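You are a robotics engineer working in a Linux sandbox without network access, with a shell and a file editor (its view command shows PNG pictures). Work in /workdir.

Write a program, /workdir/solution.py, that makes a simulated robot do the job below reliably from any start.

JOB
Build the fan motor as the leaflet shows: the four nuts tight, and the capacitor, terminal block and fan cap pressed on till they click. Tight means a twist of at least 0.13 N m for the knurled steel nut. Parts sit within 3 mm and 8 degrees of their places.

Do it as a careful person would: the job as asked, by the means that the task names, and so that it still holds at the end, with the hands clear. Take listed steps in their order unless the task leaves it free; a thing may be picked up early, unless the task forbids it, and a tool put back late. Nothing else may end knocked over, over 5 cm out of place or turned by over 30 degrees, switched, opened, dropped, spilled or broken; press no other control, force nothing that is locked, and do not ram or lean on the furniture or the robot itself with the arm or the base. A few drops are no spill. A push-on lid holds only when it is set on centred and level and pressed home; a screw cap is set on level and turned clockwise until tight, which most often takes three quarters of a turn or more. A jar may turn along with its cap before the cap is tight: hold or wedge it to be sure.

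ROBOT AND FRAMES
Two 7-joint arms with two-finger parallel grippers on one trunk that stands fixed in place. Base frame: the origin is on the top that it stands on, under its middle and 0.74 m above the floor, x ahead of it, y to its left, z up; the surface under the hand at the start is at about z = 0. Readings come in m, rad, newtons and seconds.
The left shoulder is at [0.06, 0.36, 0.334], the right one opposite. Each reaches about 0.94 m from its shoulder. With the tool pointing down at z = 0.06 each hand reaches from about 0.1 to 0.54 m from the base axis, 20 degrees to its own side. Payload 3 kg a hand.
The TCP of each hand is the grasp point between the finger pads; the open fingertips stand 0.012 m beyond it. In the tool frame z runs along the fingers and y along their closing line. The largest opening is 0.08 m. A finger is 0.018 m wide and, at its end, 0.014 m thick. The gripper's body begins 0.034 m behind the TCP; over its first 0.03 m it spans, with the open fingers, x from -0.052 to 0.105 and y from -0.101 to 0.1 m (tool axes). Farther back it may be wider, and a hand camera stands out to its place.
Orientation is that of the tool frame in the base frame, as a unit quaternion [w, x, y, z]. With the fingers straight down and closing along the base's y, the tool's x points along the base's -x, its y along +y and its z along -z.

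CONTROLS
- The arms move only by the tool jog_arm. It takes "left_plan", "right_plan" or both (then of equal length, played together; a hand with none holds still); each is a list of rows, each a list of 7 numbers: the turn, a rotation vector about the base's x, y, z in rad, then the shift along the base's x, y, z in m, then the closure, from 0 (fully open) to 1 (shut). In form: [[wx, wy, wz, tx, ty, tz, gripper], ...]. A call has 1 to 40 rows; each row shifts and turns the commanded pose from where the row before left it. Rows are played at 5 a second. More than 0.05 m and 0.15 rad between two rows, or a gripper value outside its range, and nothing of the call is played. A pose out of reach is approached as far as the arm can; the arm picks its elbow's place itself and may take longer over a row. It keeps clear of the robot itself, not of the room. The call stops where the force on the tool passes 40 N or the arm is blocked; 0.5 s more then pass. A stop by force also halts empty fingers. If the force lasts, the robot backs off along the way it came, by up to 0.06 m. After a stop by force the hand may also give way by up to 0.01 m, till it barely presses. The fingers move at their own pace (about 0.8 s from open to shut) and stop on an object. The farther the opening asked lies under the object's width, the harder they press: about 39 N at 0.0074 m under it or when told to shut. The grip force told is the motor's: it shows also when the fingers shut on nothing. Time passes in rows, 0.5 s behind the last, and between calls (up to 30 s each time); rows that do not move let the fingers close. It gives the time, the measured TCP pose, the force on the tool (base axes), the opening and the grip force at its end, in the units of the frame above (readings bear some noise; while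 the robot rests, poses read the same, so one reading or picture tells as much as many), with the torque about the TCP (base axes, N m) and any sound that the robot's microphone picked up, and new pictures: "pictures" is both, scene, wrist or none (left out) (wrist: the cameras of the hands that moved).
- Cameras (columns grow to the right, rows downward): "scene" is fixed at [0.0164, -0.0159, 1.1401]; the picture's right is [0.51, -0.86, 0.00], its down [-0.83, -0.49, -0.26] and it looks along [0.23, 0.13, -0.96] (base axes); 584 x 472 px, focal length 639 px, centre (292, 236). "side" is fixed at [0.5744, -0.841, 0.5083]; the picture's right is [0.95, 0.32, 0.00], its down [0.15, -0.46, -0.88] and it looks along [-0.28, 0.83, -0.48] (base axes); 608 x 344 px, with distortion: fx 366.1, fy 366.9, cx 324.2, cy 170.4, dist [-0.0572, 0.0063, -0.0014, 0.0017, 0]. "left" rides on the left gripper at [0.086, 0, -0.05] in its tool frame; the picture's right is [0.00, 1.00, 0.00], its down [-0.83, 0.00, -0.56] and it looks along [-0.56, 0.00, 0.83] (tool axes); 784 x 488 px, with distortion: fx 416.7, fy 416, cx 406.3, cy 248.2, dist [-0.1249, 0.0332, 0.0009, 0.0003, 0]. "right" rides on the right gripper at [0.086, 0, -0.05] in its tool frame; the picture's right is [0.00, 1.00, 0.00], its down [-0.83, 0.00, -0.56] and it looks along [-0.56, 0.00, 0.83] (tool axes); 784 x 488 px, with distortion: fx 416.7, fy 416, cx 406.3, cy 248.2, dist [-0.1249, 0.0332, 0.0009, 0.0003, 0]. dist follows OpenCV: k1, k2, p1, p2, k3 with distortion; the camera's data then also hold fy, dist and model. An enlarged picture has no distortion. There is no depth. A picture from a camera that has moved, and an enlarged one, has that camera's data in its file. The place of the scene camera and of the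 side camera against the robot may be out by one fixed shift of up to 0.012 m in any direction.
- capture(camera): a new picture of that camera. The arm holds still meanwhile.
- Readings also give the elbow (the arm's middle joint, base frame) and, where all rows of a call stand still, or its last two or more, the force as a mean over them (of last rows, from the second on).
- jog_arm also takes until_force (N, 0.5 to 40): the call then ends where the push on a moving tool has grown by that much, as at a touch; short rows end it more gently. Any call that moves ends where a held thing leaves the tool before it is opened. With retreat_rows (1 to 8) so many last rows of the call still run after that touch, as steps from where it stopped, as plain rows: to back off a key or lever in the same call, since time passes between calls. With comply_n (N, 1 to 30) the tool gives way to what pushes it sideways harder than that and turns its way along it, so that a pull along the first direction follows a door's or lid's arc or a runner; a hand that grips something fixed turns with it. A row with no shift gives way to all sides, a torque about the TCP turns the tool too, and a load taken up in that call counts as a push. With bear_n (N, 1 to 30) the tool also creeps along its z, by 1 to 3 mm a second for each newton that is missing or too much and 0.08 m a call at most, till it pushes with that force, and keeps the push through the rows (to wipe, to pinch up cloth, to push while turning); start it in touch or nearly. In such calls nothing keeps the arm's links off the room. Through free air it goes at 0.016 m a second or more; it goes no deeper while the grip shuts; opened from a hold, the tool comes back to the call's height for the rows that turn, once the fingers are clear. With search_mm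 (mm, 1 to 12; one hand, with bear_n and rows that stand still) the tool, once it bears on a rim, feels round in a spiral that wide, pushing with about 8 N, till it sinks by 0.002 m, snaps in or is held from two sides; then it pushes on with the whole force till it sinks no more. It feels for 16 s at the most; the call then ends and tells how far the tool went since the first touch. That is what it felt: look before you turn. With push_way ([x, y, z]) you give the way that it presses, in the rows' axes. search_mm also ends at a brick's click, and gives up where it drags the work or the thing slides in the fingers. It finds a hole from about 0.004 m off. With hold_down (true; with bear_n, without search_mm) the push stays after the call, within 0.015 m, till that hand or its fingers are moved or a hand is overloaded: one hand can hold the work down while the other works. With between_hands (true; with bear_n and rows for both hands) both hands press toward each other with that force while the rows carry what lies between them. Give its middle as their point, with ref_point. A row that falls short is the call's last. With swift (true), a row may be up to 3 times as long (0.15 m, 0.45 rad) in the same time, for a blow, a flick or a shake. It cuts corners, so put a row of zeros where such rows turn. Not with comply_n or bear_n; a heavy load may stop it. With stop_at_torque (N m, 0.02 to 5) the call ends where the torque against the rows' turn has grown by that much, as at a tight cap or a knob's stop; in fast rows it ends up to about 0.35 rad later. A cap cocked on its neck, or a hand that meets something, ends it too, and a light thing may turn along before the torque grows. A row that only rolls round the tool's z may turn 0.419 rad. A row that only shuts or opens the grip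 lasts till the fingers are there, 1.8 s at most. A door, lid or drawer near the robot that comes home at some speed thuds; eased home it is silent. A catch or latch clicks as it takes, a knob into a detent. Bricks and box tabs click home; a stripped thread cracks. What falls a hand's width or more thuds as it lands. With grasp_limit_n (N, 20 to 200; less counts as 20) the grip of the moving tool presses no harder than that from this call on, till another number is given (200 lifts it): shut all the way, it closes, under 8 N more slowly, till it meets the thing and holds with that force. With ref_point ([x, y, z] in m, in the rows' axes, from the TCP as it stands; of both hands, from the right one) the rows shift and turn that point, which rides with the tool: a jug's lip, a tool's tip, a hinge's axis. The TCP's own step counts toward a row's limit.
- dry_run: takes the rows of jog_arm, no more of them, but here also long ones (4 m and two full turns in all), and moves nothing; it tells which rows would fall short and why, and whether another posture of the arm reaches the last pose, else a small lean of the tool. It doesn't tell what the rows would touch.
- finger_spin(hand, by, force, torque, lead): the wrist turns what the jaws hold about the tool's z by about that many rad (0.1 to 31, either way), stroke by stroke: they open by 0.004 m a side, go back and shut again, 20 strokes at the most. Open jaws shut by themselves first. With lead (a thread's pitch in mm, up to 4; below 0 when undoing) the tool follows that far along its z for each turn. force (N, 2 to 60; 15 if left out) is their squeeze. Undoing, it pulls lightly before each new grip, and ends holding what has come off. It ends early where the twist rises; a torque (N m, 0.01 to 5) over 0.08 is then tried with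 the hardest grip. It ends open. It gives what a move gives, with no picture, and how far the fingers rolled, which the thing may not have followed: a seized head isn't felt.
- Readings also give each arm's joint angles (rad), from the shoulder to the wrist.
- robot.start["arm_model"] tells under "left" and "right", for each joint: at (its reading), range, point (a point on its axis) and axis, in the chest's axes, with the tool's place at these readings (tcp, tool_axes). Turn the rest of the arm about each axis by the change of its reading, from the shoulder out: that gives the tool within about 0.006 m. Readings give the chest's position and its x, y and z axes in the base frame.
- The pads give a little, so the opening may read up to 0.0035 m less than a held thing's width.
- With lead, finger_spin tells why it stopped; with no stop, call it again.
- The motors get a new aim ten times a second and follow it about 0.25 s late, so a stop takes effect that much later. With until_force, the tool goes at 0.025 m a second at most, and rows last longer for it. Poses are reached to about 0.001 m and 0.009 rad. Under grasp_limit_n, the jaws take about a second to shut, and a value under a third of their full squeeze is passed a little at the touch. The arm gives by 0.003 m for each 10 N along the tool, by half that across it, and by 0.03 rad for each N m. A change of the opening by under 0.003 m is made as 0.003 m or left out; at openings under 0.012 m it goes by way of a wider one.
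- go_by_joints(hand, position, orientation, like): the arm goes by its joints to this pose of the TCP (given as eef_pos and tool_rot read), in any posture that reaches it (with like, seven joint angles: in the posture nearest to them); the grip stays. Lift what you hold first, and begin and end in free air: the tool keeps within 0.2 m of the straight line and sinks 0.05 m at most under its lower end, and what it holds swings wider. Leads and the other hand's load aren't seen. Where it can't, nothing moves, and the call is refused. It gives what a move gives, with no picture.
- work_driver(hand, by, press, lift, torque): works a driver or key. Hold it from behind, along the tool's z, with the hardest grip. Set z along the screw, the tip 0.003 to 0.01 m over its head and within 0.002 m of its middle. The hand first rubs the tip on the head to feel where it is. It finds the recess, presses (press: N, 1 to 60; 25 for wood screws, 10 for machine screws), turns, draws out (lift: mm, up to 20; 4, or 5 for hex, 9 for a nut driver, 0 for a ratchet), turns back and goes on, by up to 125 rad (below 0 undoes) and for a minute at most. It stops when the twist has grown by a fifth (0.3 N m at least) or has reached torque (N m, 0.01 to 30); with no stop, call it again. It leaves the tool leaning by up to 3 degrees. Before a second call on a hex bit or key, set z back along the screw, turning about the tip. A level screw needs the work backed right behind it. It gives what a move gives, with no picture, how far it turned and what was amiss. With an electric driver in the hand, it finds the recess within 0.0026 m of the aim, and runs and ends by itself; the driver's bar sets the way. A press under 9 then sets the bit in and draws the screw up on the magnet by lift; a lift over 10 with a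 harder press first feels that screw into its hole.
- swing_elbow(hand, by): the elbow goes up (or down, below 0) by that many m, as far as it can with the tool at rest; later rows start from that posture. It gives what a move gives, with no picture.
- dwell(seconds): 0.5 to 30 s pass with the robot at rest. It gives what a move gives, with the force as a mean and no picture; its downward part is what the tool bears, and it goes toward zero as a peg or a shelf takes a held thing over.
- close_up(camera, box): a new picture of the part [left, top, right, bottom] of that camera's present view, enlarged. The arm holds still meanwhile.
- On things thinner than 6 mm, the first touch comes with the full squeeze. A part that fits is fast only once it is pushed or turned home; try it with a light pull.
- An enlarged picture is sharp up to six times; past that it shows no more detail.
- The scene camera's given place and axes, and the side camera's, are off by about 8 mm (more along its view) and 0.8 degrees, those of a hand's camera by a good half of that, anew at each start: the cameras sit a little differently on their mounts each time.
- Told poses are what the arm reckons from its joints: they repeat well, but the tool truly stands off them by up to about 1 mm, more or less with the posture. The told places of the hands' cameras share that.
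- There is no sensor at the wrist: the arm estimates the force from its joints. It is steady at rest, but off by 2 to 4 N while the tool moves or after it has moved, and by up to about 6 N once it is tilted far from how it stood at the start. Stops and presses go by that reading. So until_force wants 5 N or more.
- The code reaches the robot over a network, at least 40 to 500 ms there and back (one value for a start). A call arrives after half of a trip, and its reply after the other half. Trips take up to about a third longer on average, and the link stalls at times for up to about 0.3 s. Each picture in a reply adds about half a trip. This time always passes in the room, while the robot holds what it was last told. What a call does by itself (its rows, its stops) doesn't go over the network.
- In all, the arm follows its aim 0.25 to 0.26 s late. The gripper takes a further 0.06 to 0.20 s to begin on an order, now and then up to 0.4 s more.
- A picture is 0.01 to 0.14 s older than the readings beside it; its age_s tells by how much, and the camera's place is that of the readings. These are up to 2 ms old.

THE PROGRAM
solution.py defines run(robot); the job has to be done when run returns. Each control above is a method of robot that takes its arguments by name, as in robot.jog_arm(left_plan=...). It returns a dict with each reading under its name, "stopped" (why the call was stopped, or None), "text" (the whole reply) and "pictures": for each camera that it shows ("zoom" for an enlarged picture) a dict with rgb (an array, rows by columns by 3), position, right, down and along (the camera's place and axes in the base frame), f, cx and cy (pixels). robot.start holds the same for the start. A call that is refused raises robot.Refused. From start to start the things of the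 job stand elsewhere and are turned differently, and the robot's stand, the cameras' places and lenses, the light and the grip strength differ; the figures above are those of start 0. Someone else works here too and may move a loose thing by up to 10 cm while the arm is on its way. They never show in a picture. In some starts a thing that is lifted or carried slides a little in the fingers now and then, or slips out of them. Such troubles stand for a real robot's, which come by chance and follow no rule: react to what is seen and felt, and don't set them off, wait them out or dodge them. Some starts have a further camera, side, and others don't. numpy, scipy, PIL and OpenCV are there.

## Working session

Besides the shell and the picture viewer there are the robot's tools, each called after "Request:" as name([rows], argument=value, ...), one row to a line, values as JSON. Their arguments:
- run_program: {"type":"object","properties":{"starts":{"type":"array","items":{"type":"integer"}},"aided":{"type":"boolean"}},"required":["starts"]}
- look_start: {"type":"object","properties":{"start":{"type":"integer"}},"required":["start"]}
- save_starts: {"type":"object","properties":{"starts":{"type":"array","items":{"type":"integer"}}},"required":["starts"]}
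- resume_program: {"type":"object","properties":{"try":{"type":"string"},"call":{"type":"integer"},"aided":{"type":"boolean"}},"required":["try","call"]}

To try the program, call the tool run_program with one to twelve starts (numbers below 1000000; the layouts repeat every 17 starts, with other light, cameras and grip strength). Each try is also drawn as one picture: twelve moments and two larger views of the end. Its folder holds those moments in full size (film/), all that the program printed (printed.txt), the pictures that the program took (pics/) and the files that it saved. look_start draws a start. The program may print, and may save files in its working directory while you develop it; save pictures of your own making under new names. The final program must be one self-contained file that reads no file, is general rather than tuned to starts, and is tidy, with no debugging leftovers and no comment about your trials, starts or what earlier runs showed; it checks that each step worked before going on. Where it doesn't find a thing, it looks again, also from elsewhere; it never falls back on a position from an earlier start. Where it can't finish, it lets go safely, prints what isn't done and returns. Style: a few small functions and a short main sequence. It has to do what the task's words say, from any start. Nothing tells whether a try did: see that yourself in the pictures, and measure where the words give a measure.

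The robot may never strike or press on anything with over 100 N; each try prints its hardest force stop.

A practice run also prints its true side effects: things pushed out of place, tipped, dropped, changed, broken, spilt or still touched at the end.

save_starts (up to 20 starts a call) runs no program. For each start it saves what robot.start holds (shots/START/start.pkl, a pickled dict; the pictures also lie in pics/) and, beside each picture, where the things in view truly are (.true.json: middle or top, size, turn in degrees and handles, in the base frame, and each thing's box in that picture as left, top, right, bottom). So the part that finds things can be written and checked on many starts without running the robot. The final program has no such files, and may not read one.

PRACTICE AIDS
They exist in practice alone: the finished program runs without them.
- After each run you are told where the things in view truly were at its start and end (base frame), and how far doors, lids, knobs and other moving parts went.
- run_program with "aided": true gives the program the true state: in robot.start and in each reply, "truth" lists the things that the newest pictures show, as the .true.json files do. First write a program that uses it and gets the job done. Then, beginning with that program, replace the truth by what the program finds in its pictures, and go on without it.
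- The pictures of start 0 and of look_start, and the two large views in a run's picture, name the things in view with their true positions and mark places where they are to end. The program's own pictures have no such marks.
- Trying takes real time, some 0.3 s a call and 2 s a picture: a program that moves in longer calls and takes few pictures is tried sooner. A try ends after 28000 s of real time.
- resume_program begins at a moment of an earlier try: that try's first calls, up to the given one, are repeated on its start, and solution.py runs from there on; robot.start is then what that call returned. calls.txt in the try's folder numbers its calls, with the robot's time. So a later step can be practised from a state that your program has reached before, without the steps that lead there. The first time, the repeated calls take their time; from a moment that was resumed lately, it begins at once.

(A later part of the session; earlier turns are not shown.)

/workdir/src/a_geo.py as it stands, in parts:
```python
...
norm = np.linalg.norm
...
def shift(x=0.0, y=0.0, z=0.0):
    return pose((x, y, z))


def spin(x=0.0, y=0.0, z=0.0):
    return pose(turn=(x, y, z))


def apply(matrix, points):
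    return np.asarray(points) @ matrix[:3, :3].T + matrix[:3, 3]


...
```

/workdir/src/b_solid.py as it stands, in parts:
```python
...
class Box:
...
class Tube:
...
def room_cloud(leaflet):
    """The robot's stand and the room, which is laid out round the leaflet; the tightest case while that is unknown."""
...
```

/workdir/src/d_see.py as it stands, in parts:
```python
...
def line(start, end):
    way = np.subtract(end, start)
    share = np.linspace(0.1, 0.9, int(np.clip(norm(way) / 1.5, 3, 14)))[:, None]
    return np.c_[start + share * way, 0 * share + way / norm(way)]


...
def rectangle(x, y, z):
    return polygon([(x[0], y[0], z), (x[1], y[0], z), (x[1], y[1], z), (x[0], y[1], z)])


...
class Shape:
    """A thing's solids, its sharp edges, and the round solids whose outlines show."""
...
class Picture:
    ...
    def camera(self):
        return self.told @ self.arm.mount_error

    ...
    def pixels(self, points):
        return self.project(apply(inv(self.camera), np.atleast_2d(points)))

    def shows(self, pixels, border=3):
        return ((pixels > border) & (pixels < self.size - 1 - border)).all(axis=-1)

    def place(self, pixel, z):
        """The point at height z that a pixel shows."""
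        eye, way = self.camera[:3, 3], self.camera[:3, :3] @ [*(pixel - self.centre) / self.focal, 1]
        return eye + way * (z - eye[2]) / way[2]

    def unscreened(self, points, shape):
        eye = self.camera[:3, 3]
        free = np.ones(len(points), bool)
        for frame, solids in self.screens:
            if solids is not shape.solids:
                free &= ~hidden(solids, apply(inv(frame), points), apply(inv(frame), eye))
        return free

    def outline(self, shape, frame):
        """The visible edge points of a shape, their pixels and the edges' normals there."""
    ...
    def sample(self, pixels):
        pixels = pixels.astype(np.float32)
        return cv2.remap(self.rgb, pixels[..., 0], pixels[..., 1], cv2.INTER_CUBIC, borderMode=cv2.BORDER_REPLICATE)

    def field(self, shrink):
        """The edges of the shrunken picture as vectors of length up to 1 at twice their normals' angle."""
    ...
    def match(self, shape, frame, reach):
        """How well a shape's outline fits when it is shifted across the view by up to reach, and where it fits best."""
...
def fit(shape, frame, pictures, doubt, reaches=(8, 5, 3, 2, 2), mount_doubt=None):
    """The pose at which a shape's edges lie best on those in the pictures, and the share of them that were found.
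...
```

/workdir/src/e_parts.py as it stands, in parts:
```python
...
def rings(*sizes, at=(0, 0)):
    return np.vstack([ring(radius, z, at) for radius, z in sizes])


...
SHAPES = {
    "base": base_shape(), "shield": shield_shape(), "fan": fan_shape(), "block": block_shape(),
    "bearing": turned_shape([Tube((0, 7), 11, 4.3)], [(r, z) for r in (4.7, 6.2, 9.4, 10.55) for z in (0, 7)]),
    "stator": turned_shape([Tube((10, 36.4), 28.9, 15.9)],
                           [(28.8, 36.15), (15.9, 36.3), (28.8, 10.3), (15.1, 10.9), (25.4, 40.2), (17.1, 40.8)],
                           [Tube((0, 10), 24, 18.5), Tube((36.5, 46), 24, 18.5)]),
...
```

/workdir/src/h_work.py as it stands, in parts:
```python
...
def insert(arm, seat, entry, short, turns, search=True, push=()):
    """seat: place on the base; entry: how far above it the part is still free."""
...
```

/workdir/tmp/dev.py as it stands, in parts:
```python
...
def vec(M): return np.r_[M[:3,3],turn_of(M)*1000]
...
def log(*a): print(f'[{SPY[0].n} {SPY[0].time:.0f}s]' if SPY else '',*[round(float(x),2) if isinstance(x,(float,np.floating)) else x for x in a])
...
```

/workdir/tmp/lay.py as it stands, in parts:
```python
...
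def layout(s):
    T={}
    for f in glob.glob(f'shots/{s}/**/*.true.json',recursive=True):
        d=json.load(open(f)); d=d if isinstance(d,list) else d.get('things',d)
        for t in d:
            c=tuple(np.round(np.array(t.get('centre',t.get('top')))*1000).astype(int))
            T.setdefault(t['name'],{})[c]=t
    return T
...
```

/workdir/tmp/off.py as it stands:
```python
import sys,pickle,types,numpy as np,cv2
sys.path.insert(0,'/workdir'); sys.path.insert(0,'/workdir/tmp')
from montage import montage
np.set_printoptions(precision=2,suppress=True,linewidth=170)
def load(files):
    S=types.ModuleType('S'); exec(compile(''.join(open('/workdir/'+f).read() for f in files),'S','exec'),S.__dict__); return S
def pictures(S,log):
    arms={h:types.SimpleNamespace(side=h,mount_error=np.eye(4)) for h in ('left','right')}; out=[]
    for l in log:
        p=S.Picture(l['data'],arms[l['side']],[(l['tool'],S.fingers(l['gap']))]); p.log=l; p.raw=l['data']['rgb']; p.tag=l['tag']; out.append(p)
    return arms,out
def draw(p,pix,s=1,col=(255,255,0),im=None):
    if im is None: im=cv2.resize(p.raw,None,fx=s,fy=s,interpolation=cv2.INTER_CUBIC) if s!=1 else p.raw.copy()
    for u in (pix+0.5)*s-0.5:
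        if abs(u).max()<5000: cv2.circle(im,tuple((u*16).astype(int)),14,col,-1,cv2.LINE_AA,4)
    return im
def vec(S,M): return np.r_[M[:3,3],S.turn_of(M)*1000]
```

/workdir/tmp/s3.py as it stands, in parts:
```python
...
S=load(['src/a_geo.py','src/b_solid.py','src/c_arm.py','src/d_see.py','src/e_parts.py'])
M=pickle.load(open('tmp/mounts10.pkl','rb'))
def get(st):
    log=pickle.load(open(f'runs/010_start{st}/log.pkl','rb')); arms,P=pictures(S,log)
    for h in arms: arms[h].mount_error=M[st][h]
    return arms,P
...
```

View /workdir/tmp/m.png

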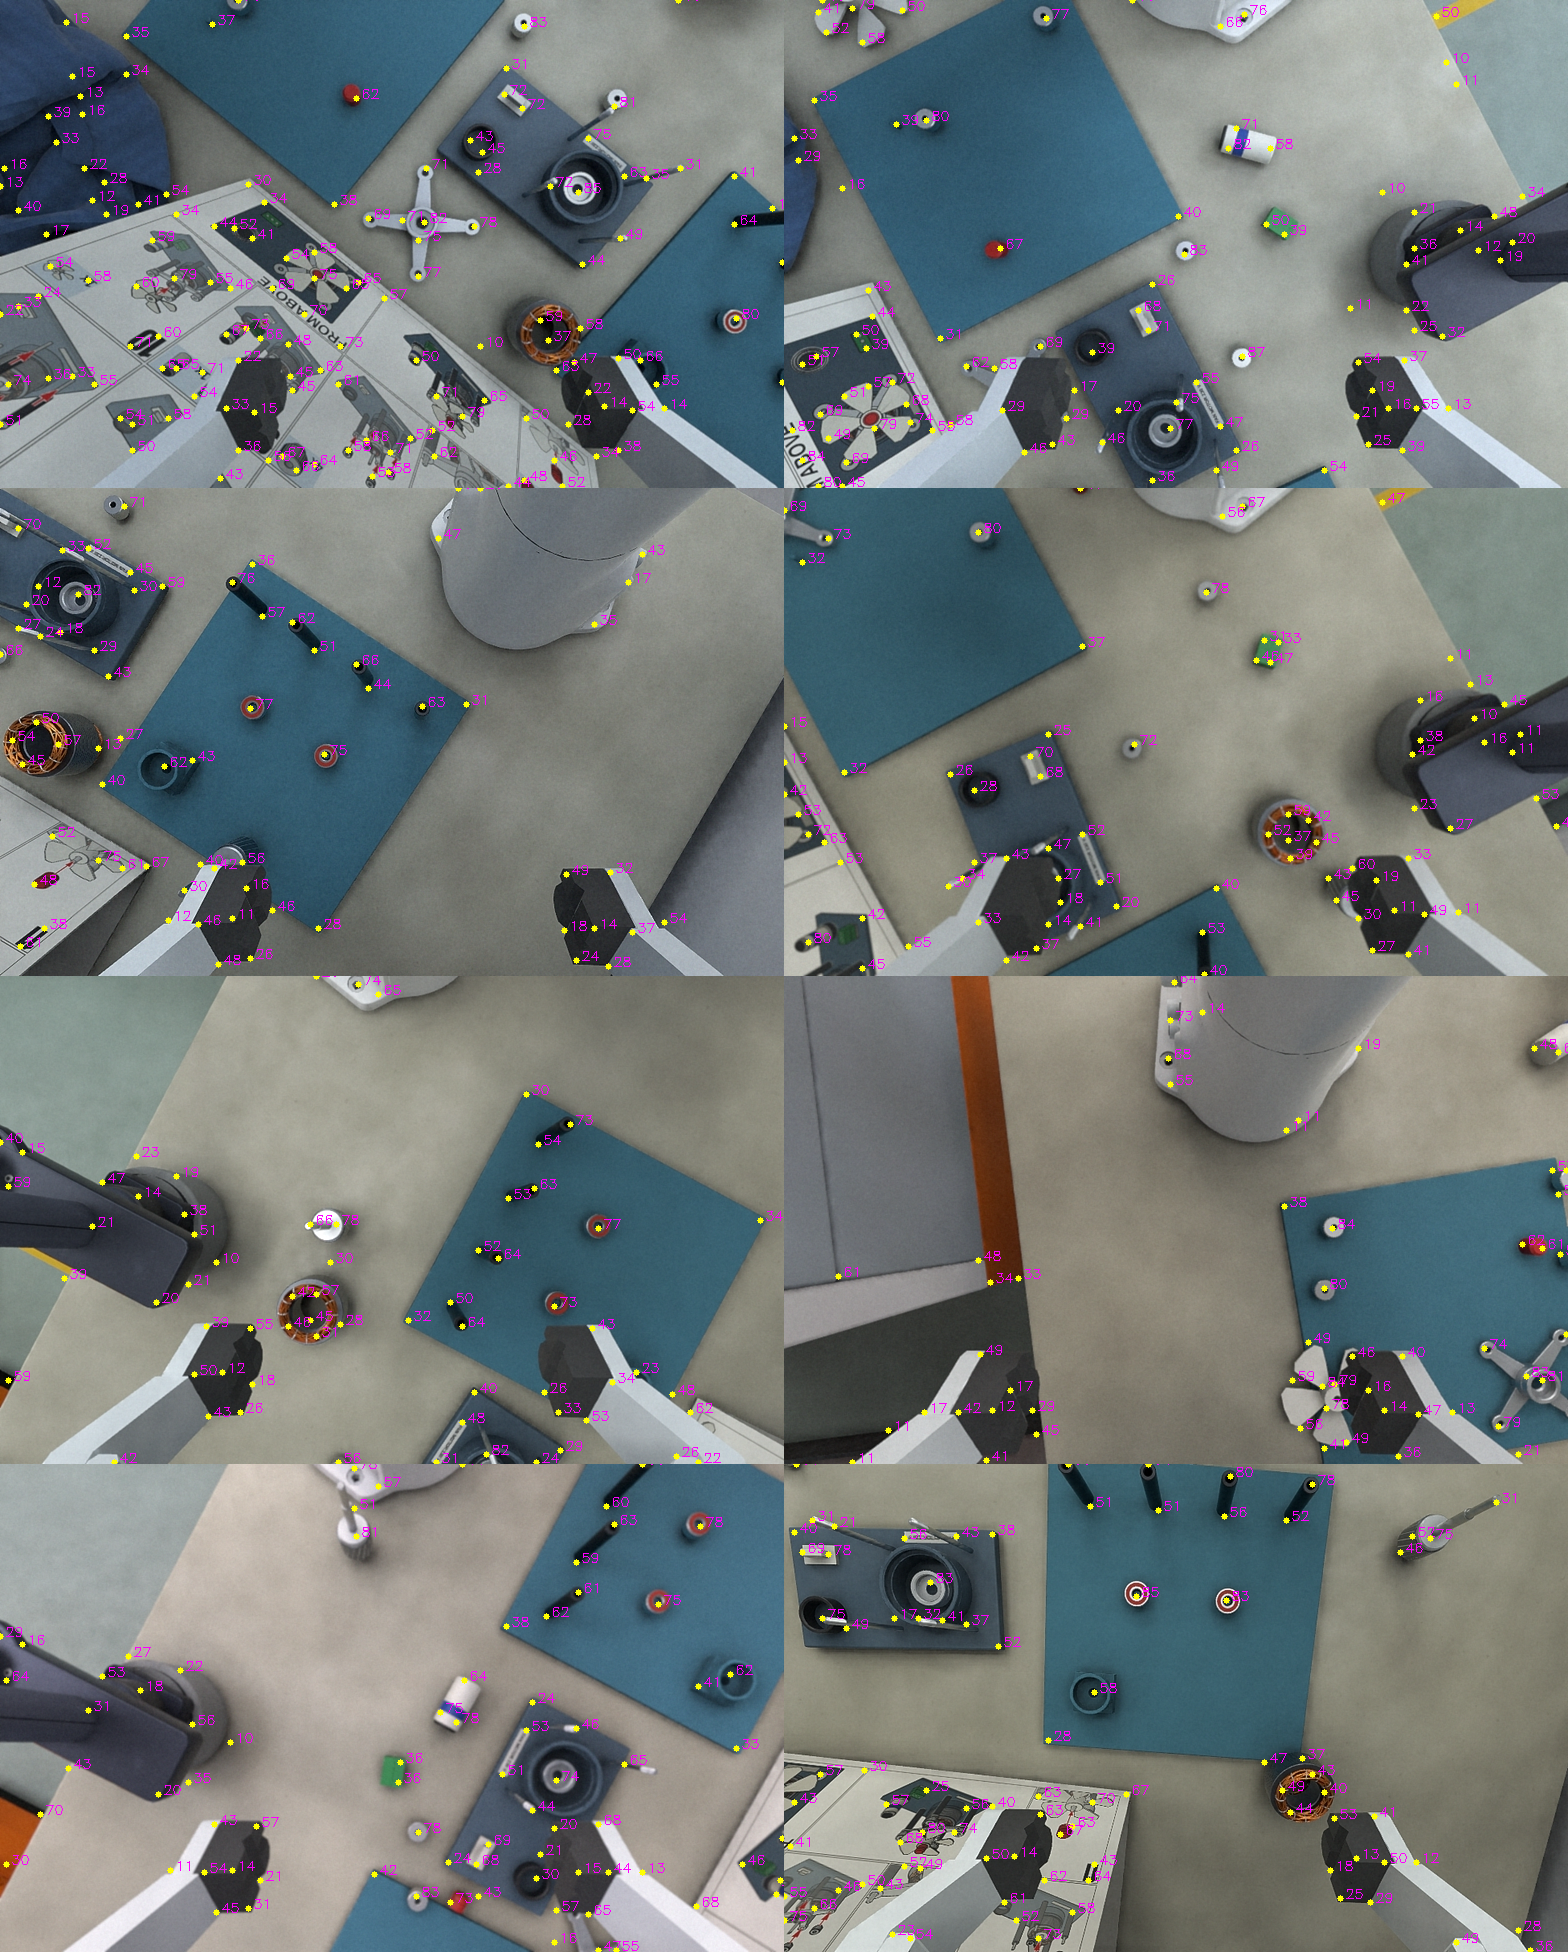

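```bash
cd /workdir && cat > tmp/s5.py <<'EOF'
import sys; sys.path.insert(0,'tmp')
from s3 import *
import time
L=S.Shape([S.Box((0,320),(-210,210),(-4,0))],[np.vstack([S.line((0,y,0),(0,y+70,0)) for y in range(-210,210,70)]+[S.line((x,y,0),(x+80,y,0)) for y in (-210,210) for x in (0,80)])])
TILT=S.spin(y=-np.arctan2(265,190))
ims=[]
for st in (4,5,13,7):
    arms,P=get(st); P=[p for p in P if p.tag=='survey']
    t=time.time()
    best=max((p.match(L,S.shift(x,y,3)@S.spin(z=a)@TILT,20) for p in (P[0],P[4]) for x in (470,500,530) for y in range(-120,121,30) for a in (-.03,0,.03)),key=lambda r:r[0])
    f,sc=S.fit(L,best[1],[P[0],P[1],P[4],P[5]],(10,10,10,.02,.05,.02),(16,10,6,4,3,2))
    print(st,best[0],sc,f[:3,3],f[:3,0],f[:3,1],time.time()-t)
    X,Y=np.meshgrid(np.arange(200,-15,-.5),np.arange(230,-230,-.5),indexing='ij'); pts=S.apply(f,np.c_[X.ravel(),Y.ravel(),0*X.ravel()])
    p=P[4 if st!=7 else 0]; im=p.sample(p.pixels(pts).reshape(*X.shape,2)).clip(0,255).astype(np.uint8)
    for x in range(0,200,20): cv2.putText(im,'-%d'%x,(0,int((200-x)*2)+4),0,.4,(255,0,0))
    for y in range(-200,201,20): cv2.line(im,((230-y)*2,420),((230-y)*2,430),(255,0,0))
    ims.append(im)
im=np.vstack([np.hstack(ims[i:i+2]) for i in range(0,4,2)]); cv2.imwrite('tmp/m.png',im[...,::-1])
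EOF
python3 tmp/s5.py
```

```text
4 0.7620300650596619 0.14875274896621704 [476.34  97.54  13.27] [0.56 0.02 0.83] [-0.04  1.    0.  ] 2.116090774536133
5 0.8157298564910889 0.2951868176460266 [476.32 -20.08  14.55] [ 0.64 -0.03  0.77] [0.02 1.   0.02] 2.3276917934417725
13 0.7660199403762817 0.2905080020427704 [ 528.86 -116.87    3.36] [ 0.6  -0.01  0.8 ] [ 0.03  1.   -0.01] 2.2373976707458496
7 0.7153241634368896 0.35411572456359863 [ 523.44 -123.38    6.74] [0.51 0.01 0.86] [-0.03  1.    0.  ] 2.141045093536377
```

View /workdir/tmp/m.png

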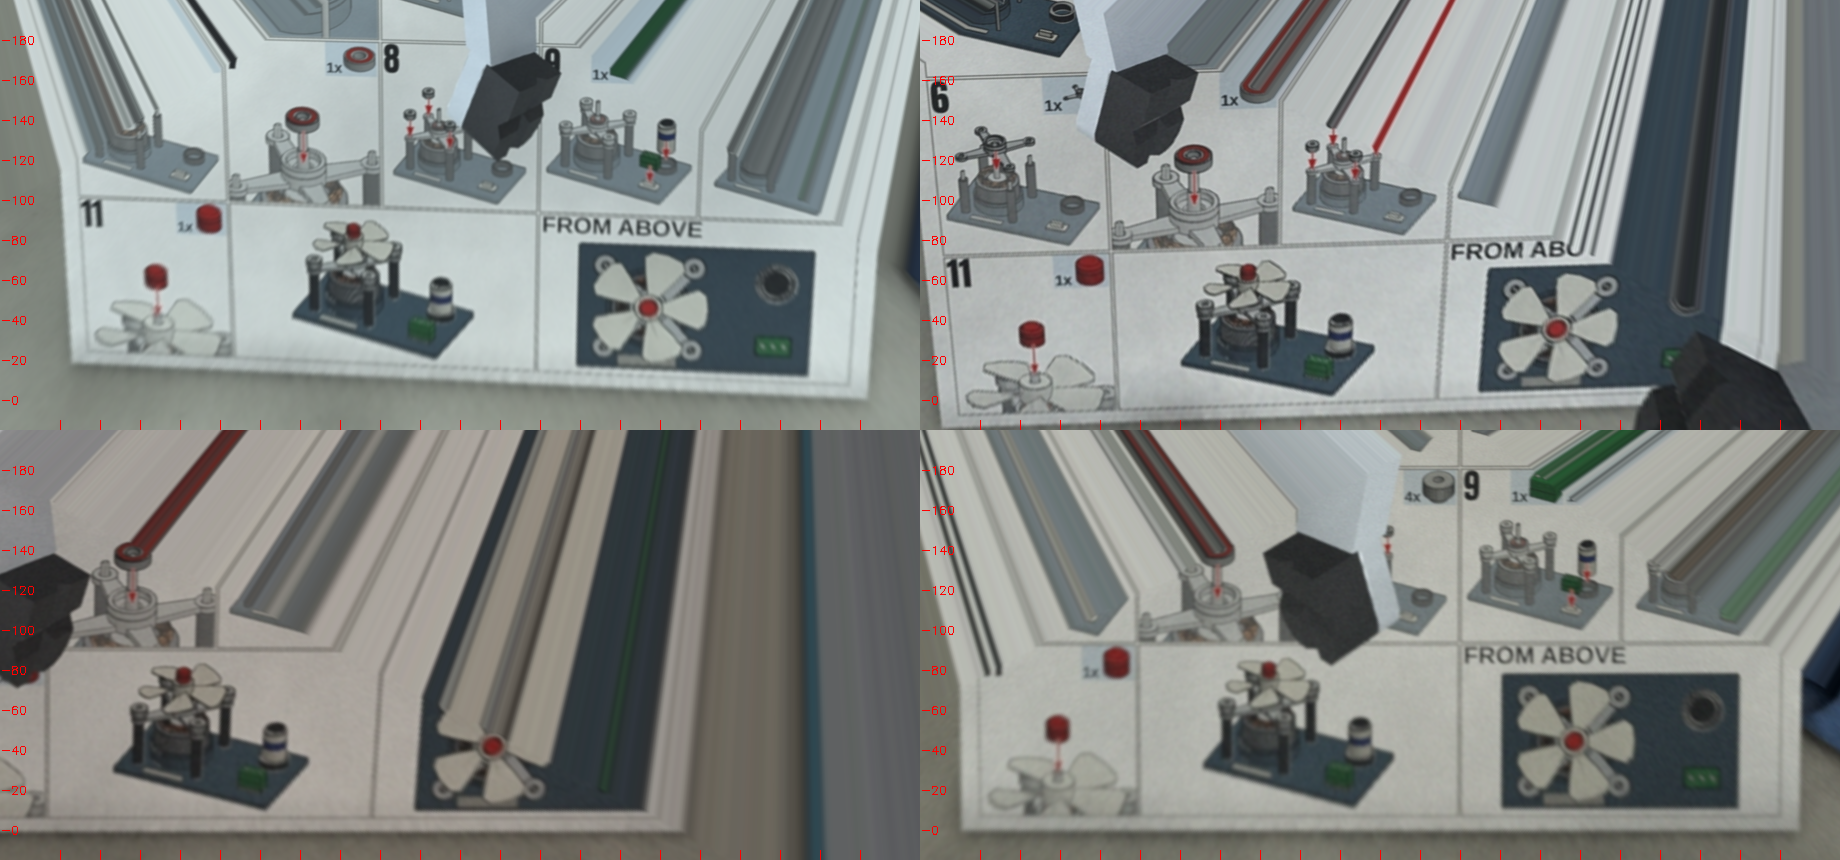

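```bash
cd /workdir && cat > tmp/s5.py <<'EOF'
import sys; sys.path.insert(0,'tmp')
from s3 import *
import time
line=S.line
edges=[line((x,y,0),(x,y+100,0)) for x in (0,94) for y in (-200,-100,0,100)]+[line((x,y,0),(x+87,y,0)) for x in (7,94) for y in (-210,210,121,-40)]+[S.rectangle((12,79),(-180,-61),0)]*2
L=S.Shape([S.Box((0,300),(-210,210),(-4,0))],edges)
TILT=S.spin(y=-np.radians(60))
for st in M:
    arms,P=get(st); P=[p for p in P if p.tag=='survey']
    for a in arms.values(): a.mount_error=np.eye(4)
    t=time.time()
    c=[p for p in P if abs(p.camera[1,3])<250 and p.camera[0,3]>280]
    r=sorted((p.match(L,S.shift(x,y,6)@S.spin(z=a)@TILT,16) for p in c for x in (450,475,500,525,550) for y in range(-150,151,25) for a in (-.03,0,.03)),key=lambda r:-r[0])
    best=r[0]; second=[x[0] for x in r if S.norm(x[1][:3,3]-best[1][:3,3])>30][0]
    for h in arms: arms[h].mount_error=M[st][h]
    f,sc=S.fit(L,best[1],P,(10,10,10,.02,.02,.02),(10,6,4,3,2))
    print(st,len(c),round(best[0],2),round(second,2),best[1][:3,3],round(sc,2),f[:3,3],f[:3,0],f[:3,1],round(time.time()-t,1))
EOF
python3 tmp/s5.py
cat > tmp/s6.py <<'EOF'
import sys; sys.path.insert(0,'tmp')
from s3 import *
arms,P=get(5); ims=[]
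f=S.shift(383,177,0)
sh=S.Shape([S.Tube((6,36),20,17)],[S.rings((20,36),(17,36),(4.5,12)),S.rectangle((-20,20),(-20,20),12)],[])
ps=[p for p in P if p.shows(p.pixels(f[:3,3]),60).all()]
f=S.shift(383,177,0)
for p in ps[:6]:
    u=p.pixels(f[:3,3]+[0,0,20])[0].astype(int); im=draw(p,p.outline(sh,f)[1],5); ims.append(cv2.resize(im[(u[1]-50)*5:(u[1]+50)*5,(u[0]-50)*5:(u[0]+50)*5],(500,500)))
ims+=[0*ims[0]]*(6-len(ims))
cv2.imwrite('tmp/m.png',np.vstack([np.hstack(ims[:3]),np.hstack(ims[3:])])[...,::-1])
EOF
python3 tmp/s6.py
```

```text
0 2 0.61 0.35 [520.79 100.47   5.56] 0.05 [507.52  86.35  13.82] [0.5  0.01 0.87] [-0.03  1.   -0.  ] 7.1
1 2 0.68 0.43 [472.23  31.5    6.32] 0.21 [475.    32.46   0.88] [ 0.51 -0.    0.86] [ 0.04  1.   -0.02] 7.7
3 2 0.57 0.38 [521.6   81.01   5.91] 0.14 [529.36  85.15   7.41] [ 0.49 -0.01  0.87] [0.   1.   0.01] 7.1
4 2 0.7 0.37 [481.72  99.39   6.01] 0.12 [480.19  99.21   4.74] [ 0.49 -0.01  0.87] [-0.02  1.    0.02] 6.8
5 2 0.7 0.37 [468.63  -9.95   6.04] 0.23 [475.28  -9.84   5.88] [ 0.5  -0.01  0.86] [0.01 1.   0.01] 6.6
7 2 0.74 0.47 [ 521.81 -116.59    6.4 ] 0.23 [ 523.63 -122.82    5.85] [0.49 0.01 0.87] [-0.03  1.    0.01] 6.7
9 2 0.6 0.37 [475.67  37.45   5.99] 0.16 [476.14  37.87   6.85] [0.5  0.01 0.86] [-0.03  1.    0.01] 7.5
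12 2 0.7 0.38 [520.02 116.36   3.94] 0.17 [519.78 113.49   2.38] [ 0.5  -0.02  0.87] [0.01 1.   0.02] 7.1
13 2 0.6 0.3 [529.27 -34.76   6.01] 0.19 [531.48 -31.61   3.1 ] [ 0.49 -0.01  0.87] [ 0.04  1.   -0.01] 7.5
15 2 0.62 0.39 [519.55  87.81   4.21] 0.13 [520.19  86.79  -3.38] [0.5  0.03 0.87] [ 0.    1.   -0.03] 6.3
```

View /workdir/tmp/m.png

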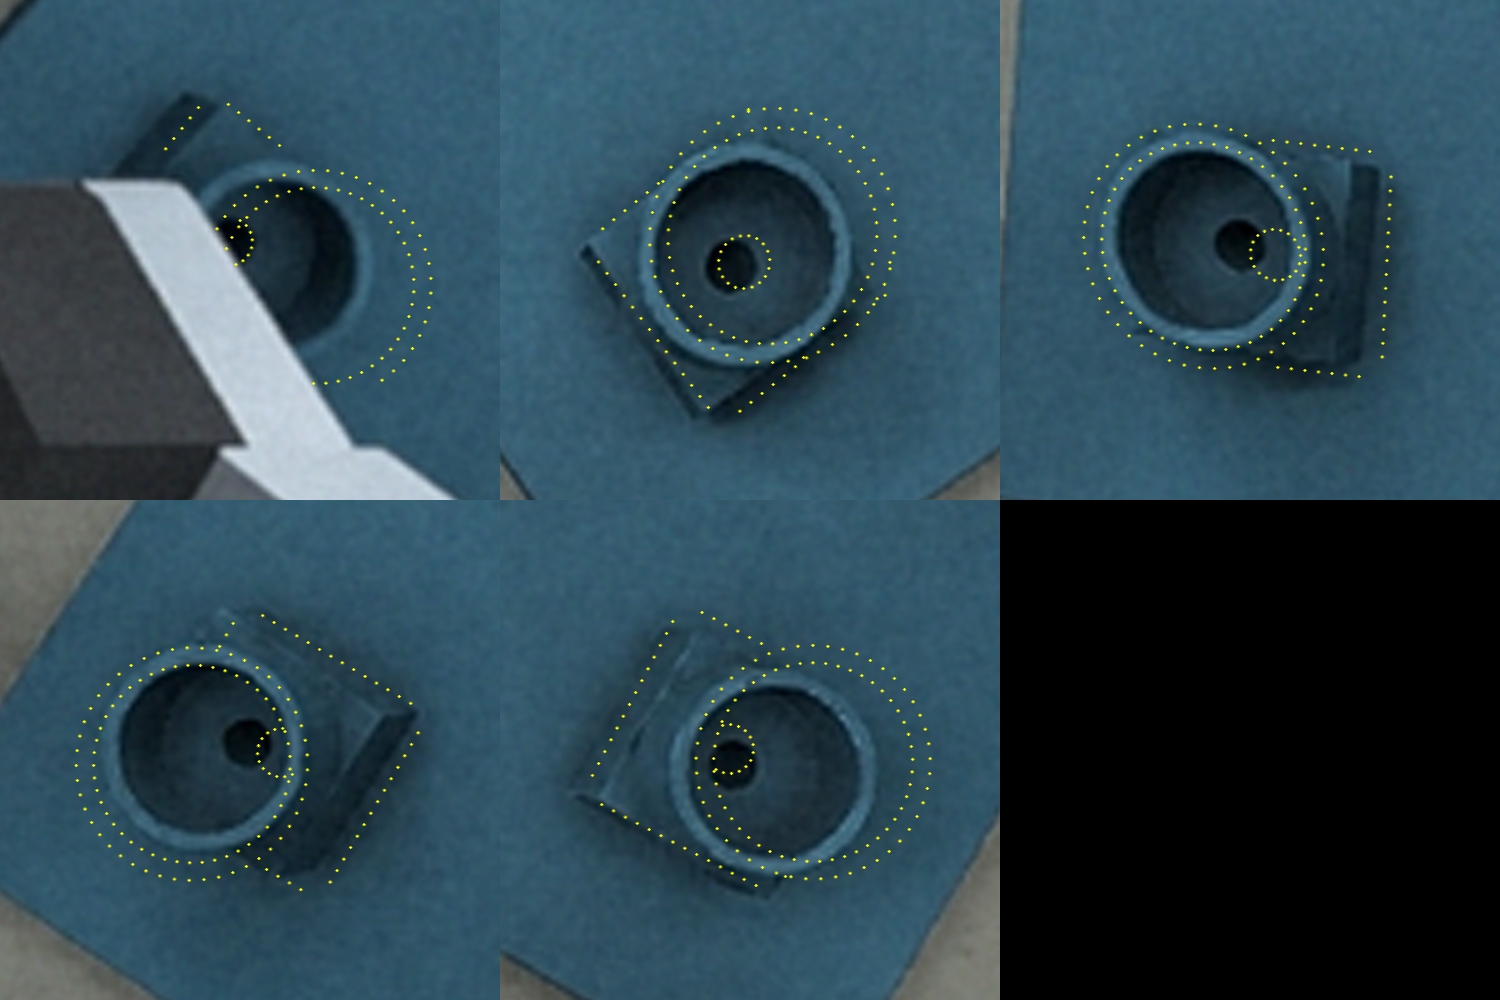

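```bash
cd /workdir && cat > tmp/s7.py <<'EOF'
import sys; sys.path.insert(0,'tmp')
from s3 import *
import time,lay
from scipy.spatial import cKDTree
shift,spin,apply,norm,inv=S.shift,S.spin,S.apply,S.norm,S.inv
S.SHAPES['stand']=S.Shape([S.Tube((0,24),18.3,15.7),S.Tube((0,6),25)],[S.rings((18.3,24),(15.7,24),(4.3,9))])
LEAF={0:(521,100),1:(472,31),3:(522,81),4:(482,99),5:(470,-10),7:(522,-120),9:(476,37),12:(520,116),13:(529,-35),15:(520,88)}
def yaws(count,share=1): return [spin(z=2*np.pi*k/count/share) for k in range(count)]
def seeds(p):
    f=p.field(2); f=f*norm(f,axis=2,keepdims=True)
    m=cv2.GaussianBlur(norm(f,axis=2),(0,0),3)-norm(cv2.GaussianBlur(f,(0,0),3),axis=2)
    pk=(m==cv2.dilate(m,np.ones((11,11))))&(m>0.25)
    return [(s,u) for s,u in zip(m[pk],2.0*np.argwhere(pk)[:,::-1])]
I=np.eye(4); LIE=spin(y=np.pi/2)
ATT={'base':([I],120,1),'fan':([I],12,5),'shield':([I],15,4),'stator':([I],1,1),'rotor':([I],1,1),'stand':([I],1,1),'capacitor':([LIE],36,1),'block':([LIE@spin(z=np.pi/2)],36,1),'sleeve':([I],1,1),'bearing':([I],1,1),'nut':([I],1,1),'cap':([I],1,1)}
N={'sleeve':4,'nut':4,'bearing':2}
def rests(kind):
    sh=S.SHAPES[kind]; tips,n,share=ATT[kind]; anchor=np.array([-35,0,20.]) if kind=='base' else sh.middle
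    fs=[y@t@shift(*-anchor) for t in tips for y in yaws(n,share)]
    return [shift(z=3-apply(f,sh.cloud)[:,2].min())@f for f in fs],anchor
def run(st):
    arms,P=get(st); P=[p for p in P if p.tag=='survey']
    if st==0: arms['right'].mount_error=np.eye(4)
    T=lay.layout(st); truth={k.split()[-1]:np.array(list(v)) for k,v in T.items()}
    room=S.room_cloud(shift(*LEAF[st])); clouds=[room]
    spots=[(s,p,u) for p in P for s,u in seeds(p) if p.shows(u,12)]
    dummy=S.SHAPES['nut'].__class__.__new__(S.Shape); dummy.solids=None
    spots=[(s,p,u) for s,p,u in spots if p.unscreened(np.array([p.place(u+d,10) for d in ((0,0),(0,8),(8,0),(-8,0))]),dummy).all() and p.place(u,10)[0]>-40 and p.place(u,10)[1]>LEAF[st][1]-660]
    for kind in ATT:
        t0=time.time(); tree=cKDTree(np.vstack(clouds)); sh=S.SHAPES[kind]
        spots=[(s,p,u) for s,p,u in spots if tree.query(np.linspace(p.place(u,0),p.place(u,200),60))[0].min()>6]
        R,anchor=rests(kind); out=[]; done=[]
        for s,p,u in sorted(spots,key=lambda x:-x[0]):
            z=apply(R[0],anchor)[2]; pl=p.place(u,z)
            if any(norm(pl-d)<10 for d in done): continue
            done.append(pl)
            if kind in('base','fan','shield') and len(done)>40: break
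            reach=float(np.clip(sh.radius*0.8,10,26))
            sc,f=max((p.match(sh,shift(*pl[:2])@r,reach) for r in R),key=lambda x:x[0])
            if sc<0.25: continue
            a=apply(f,anchor); f=shift(*p.place(p.pixels(a)[0],z+(10 if kind=='bearing' else 0))-a)@f
            V=[q for q in P if q.shows(q.pixels(apply(f,anchor)),10).all() and apply(inv(q.camera),apply(f,anchor))[2]>100 and q.unscreened(apply(f,anchor[None]),sh).all()]
            if not V: continue
            f,fs=S.fit(sh,f,V,(4,4,5,.06,.06,.06),(5,3,2,2))
            ms=sorted([q.match(sh,f,1)[0] for q in V])[::-1]
            out.append((np.mean(ms[:2]),sc,fs,len(V),f))
        out.sort(key=lambda x:-x[0]); acc=[]
        for o in out:
            if all(norm(apply(o[-1],sh.middle)-apply(a[-1],sh.middle))>max(sh.radius*.8,12) for a in acc): acc.append(o)
        n=N.get(kind,1); txt=''
        for i,o in enumerate(acc[:n+2]):
            m=apply(o[-1],sh.middle); e=norm(truth[kind]-m,axis=1).min() if kind in truth else -1
            txt+=(' |' if i==n else '')+' %.2f/%.2f/%.2f/%d'%o[:4]+('(%d)'%e if i<n and (e>3 or e<0) or i>=n and 0<=e<10 else '')
        print(st,kind.ljust(9),len(done),'%.0fs'%(time.time()-t0),txt,flush=True)
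        for o in acc[:n]:
            clouds.append(apply(o[-1],sh.cloud))
            for p in P: p.screens.append((o[-1],sh.solids))
for st in map(int,sys.argv[1:]): run(st)
EOF
export OMP_NUM_THREADS=1 OPENBLAS_NUM_THREADS=1; (python3 tmp/s7.py 5 12 > tmp/a.txt 2>&1 &  python3 tmp/s7.py 7 15 > tmp/b.txt 2>&1; wait); cat tmp/a.txt tmp/b.txt
```

```text
5 base      41 36s  0.70/0.79/0.37/6(3)
5 fan       41 3s  0.87/0.86/0.98/2
5 shield    41 4s  0.76/0.76/0.54/3
5 stator    88 2s  0.43/0.67/0.39/4(4) | 0.29/0.31/0.14/5 0.16/0.30/0.22/2
5 rotor     103 3s  0.65/0.57/0.82/3 | 0.40/0.40/0.57/1 0.24/0.30/0.40/3
5 stand     63 2s  0.78/0.39/0.86/4(-1) | 0.34/0.54/0.29/3 0.30/0.28/0.36/4
5 capacitor 57 12s  0.73/0.56/0.86/2 | 0.28/0.31/0.42/1 0.26/0.28/0.19/5
5 block     40 8s  0.76/0.70/0.63/3(-1) | 0.43/0.40/0.62/1 0.36/0.36/0.51/1
5 sleeve    66 3s  0.86/0.81/1.00/2 0.83/0.82/0.99/2 0.76/0.70/0.93/2 0.42/0.77/0.27/2(278) | 0.41/0.42/0.45/1 0.31/0.52/0.42/3
5 bearing   26 2s  0.94/0.84/1.00/3 0.64/0.73/0.48/2(579) | 0.60/0.58/0.49/4 0.58/0.65/0.37/5
5 nut       22 1s  0.79/0.80/0.50/5 0.76/0.87/0.79/4 0.73/0.73/0.60/5(133) 0.28/0.82/0.27/5(237) | 0.28/0.28/0.41/1 0.26/0.28/0.23/3
5 cap       17 1s  0.32/0.33/0.47/1(-1) | 0.30/0.32/0.22/3 0.20/0.25/0.23/4
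12 base      41 35s  0.75/0.76/0.64/5 | 0.20/0.25/0.21/5
12 fan       41 3s  0.85/0.46/0.78/4
12 shield    41 4s  0.80/0.67/0.70/2(5) | 0.21/0.29/0.26/5 0.19/0.26/0.24/3
12 stator    91 1s  0.60/0.58/0.88/1 | 0.29/0.40/0.30/3 0.19/0.25/0.26/3
12 rotor     99 4s  0.57/0.55/0.85/1(3) | 0.35/0.45/0.18/5 0.31/0.47/0.27/3
12 stand     52 2s  0.74/0.72/0.82/3(-1) | 0.48/0.58/0.32/5 0.37/0.33/0.37/4
12 capacitor 49 12s  0.68/0.65/0.80/3 | 0.34/0.38/0.32/5 0.32/0.30/0.33/3
12 block     39 9s  0.72/0.62/0.64/5(-1) | 0.46/0.42/0.17/5 0.45/0.45/0.50/4
12 sleeve    68 4s  0.85/0.76/0.99/3 0.84/0.76/0.86/3 0.79/0.71/0.99/2 0.76/0.53/0.81/3 | 0.44/0.61/0.54/3 0.40/0.49/0.34/4
12 bearing   23 2s  0.93/0.93/0.95/3 0.92/0.94/0.94/3 | 0.68/0.74/0.45/4 0.68/0.57/0.46/5
12 nut       20 1s  0.84/0.82/0.61/5(3) 0.83/0.87/0.72/4 0.81/0.76/0.66/5 0.72/0.74/0.57/5(5) | 0.55/0.46/0.44/4 0.26/0.27/0.20/5
12 cap       15 1s  0.68/0.51/0.56/4(-1) | 0.27/0.31/0.20/5 0.27/0.26/0.33/3
7 base      41 35s  0.69/0.78/0.44/2(5)
7 fan       41 3s  0.80/0.74/0.92/2
7 shield    41 4s  0.82/0.80/0.95/1
7 stator    90 2s  0.65/0.52/0.45/4 | 0.31/0.31/0.39/1 0.30/0.56/0.10/3
7 rotor     88 3s  0.62/0.59/0.75/1 | 0.33/0.30/0.52/1 0.24/0.75/0.10/3
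7 stand     61 1s  0.80/0.74/0.34/3(-1) | 0.48/0.47/0.57/1 0.34/0.31/0.11/4
7 capacitor 57 12s  0.68/0.58/0.95/1 | 0.39/0.38/0.47/1 0.29/0.44/0.20/3
7 block     46 9s  0.64/0.67/0.88/2(-1) | 0.50/0.49/0.56/1 0.48/0.47/0.56/1
7 sleeve    65 2s  0.86/0.69/0.44/4 0.85/0.41/0.35/3(4) 0.82/0.78/0.93/2 0.82/0.75/0.26/4(4) | 0.54/0.53/0.76/1 0.28/0.28/0.36/1
7 bearing   26 1s  0.75/0.88/0.23/4(4) 0.72/0.78/0.49/3(479) | 0.72/0.78/0.45/2 0.64/0.64/0.60/1
7 nut       23 1s  0.86/0.86/0.93/2 0.79/0.79/0.68/4 0.71/0.72/0.91/2 0.64/0.69/0.25/4(335) | 0.62/0.62/0.60/1 0.30/0.30/0.43/1
7 cap       18 0s  0.81/0.80/0.90/1(-1) | 0.29/0.30/0.38/1 0.28/0.27/0.40/1
15 base      41 35s  0.66/0.67/0.31/5(6) | 0.24/0.32/0.19/4 0.12/0.27/0.16/4
15 fan       41 3s  0.84/0.74/0.76/4
15 shield    41 4s  0.81/0.52/0.78/4
15 stator    81 1s  0.61/0.65/0.85/2(3) | 0.27/0.31/0.31/3 0.15/0.26/0.20/2
15 rotor     89 3s  0.45/0.45/0.78/1(3) | 0.32/0.41/0.31/3 0.31/0.43/0.39/3
15 stand     54 1s  0.80/0.53/0.89/3(-1) | 0.36/0.42/0.36/3 0.34/0.35/0.34/3
15 capacitor 49 10s  0.76/0.58/0.90/3 | 0.29/0.29/0.27/4 0.28/0.30/0.26/5
15 block     42 9s  0.65/0.59/0.46/5 | 0.40/0.38/0.41/3 0.39/0.43/0.29/4
15 sleeve    60 2s  0.86/0.79/1.00/2 0.83/0.76/0.91/3(60) 0.83/0.71/0.90/3(120) 0.82/0.69/1.00/2 | 0.43/0.58/0.52/3 0.29/0.53/0.53/3
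15 bearing   25 1s  0.93/0.95/0.85/3 0.93/0.96/0.87/3 | 0.66/0.60/0.38/4 0.63/0.68/0.49/5
15 nut       23 2s  0.85/0.94/0.37/3(380) 0.81/0.82/0.53/4(3) 0.65/0.78/0.46/5(7) 0.53/0.53/0.46/3(39) | 0.39/0.34/0.39/4 0.26/0.29/0.25/4
15 cap       16 1s  0.28/0.27/0.16/5(203) | 0.28/0.27/0.36/3 0.21/0.29/0.39/2
```

```bash
cd /workdir && cat > tmp/s8.py <<'EOF'
import sys; sys.path.insert(0,'tmp')
from s3 import *
ims=[]
for st,h in ((0,'right'),(3,'left')):
    arms,P=get(st); ps=[p for p in P if p.tag=='base' and p.arm.side==h]
    o='left' if h=='right' else 'right'
    f0=ps[0].log['frame']
    f,sc=S.fit(S.SHAPES['base'],f0,[p for p in P if p.tag=='base' and p.arm.side==o],(3,3,1,.003,.003,.02),(8,5,3,2,2))
    arms[h].mount_error=np.eye(4)
    for p in ps:
        s,g=p.match(S.SHAPES['base'],f,15); print(st,s,vec(S,S.inv(p.camera)@g)[:3]-vec(S,S.inv(p.camera)@f)[:3],p.focal)
        im=draw(p,p.outline(S.SHAPES['base'],f)[1]); ims.append(cv2.resize(im,None,fx=.5,fy=.5,interpolation=cv2.INTER_AREA))
cv2.imwrite('tmp/m.png',np.vstack([np.hstack(ims[:5]),np.hstack(ims[5:])])[...,::-1])
EOF
python3 tmp/s8.py
```

```text
0 0.6407413482666016 [9.03 3.87 0.  ] 700.1
0 0.7582070231437683 [7.71 5.14 0.  ] 700.9
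0 0.7267405986785889 [7.47 4.98 0.  ] 794.0
0 0.6771852970123291 [7.55 5.03 0.  ] 790.5
0 0.6806367039680481 [7.5 5.  0. ] 760.6
3 0.6122640371322632 [-2.57 -1.28  0.  ] 701.2
3 0.6366551518440247 [-8.94 -1.28  0.  ] 705.4
3 0.6279011368751526 [-3.74 -2.49  0.  ] 794.0
3 0.657004714012146 [-5.  -2.5  0. ] 794.3
3 0.6013045907020569 [-4.98 -2.49  0.  ] 763.4
```

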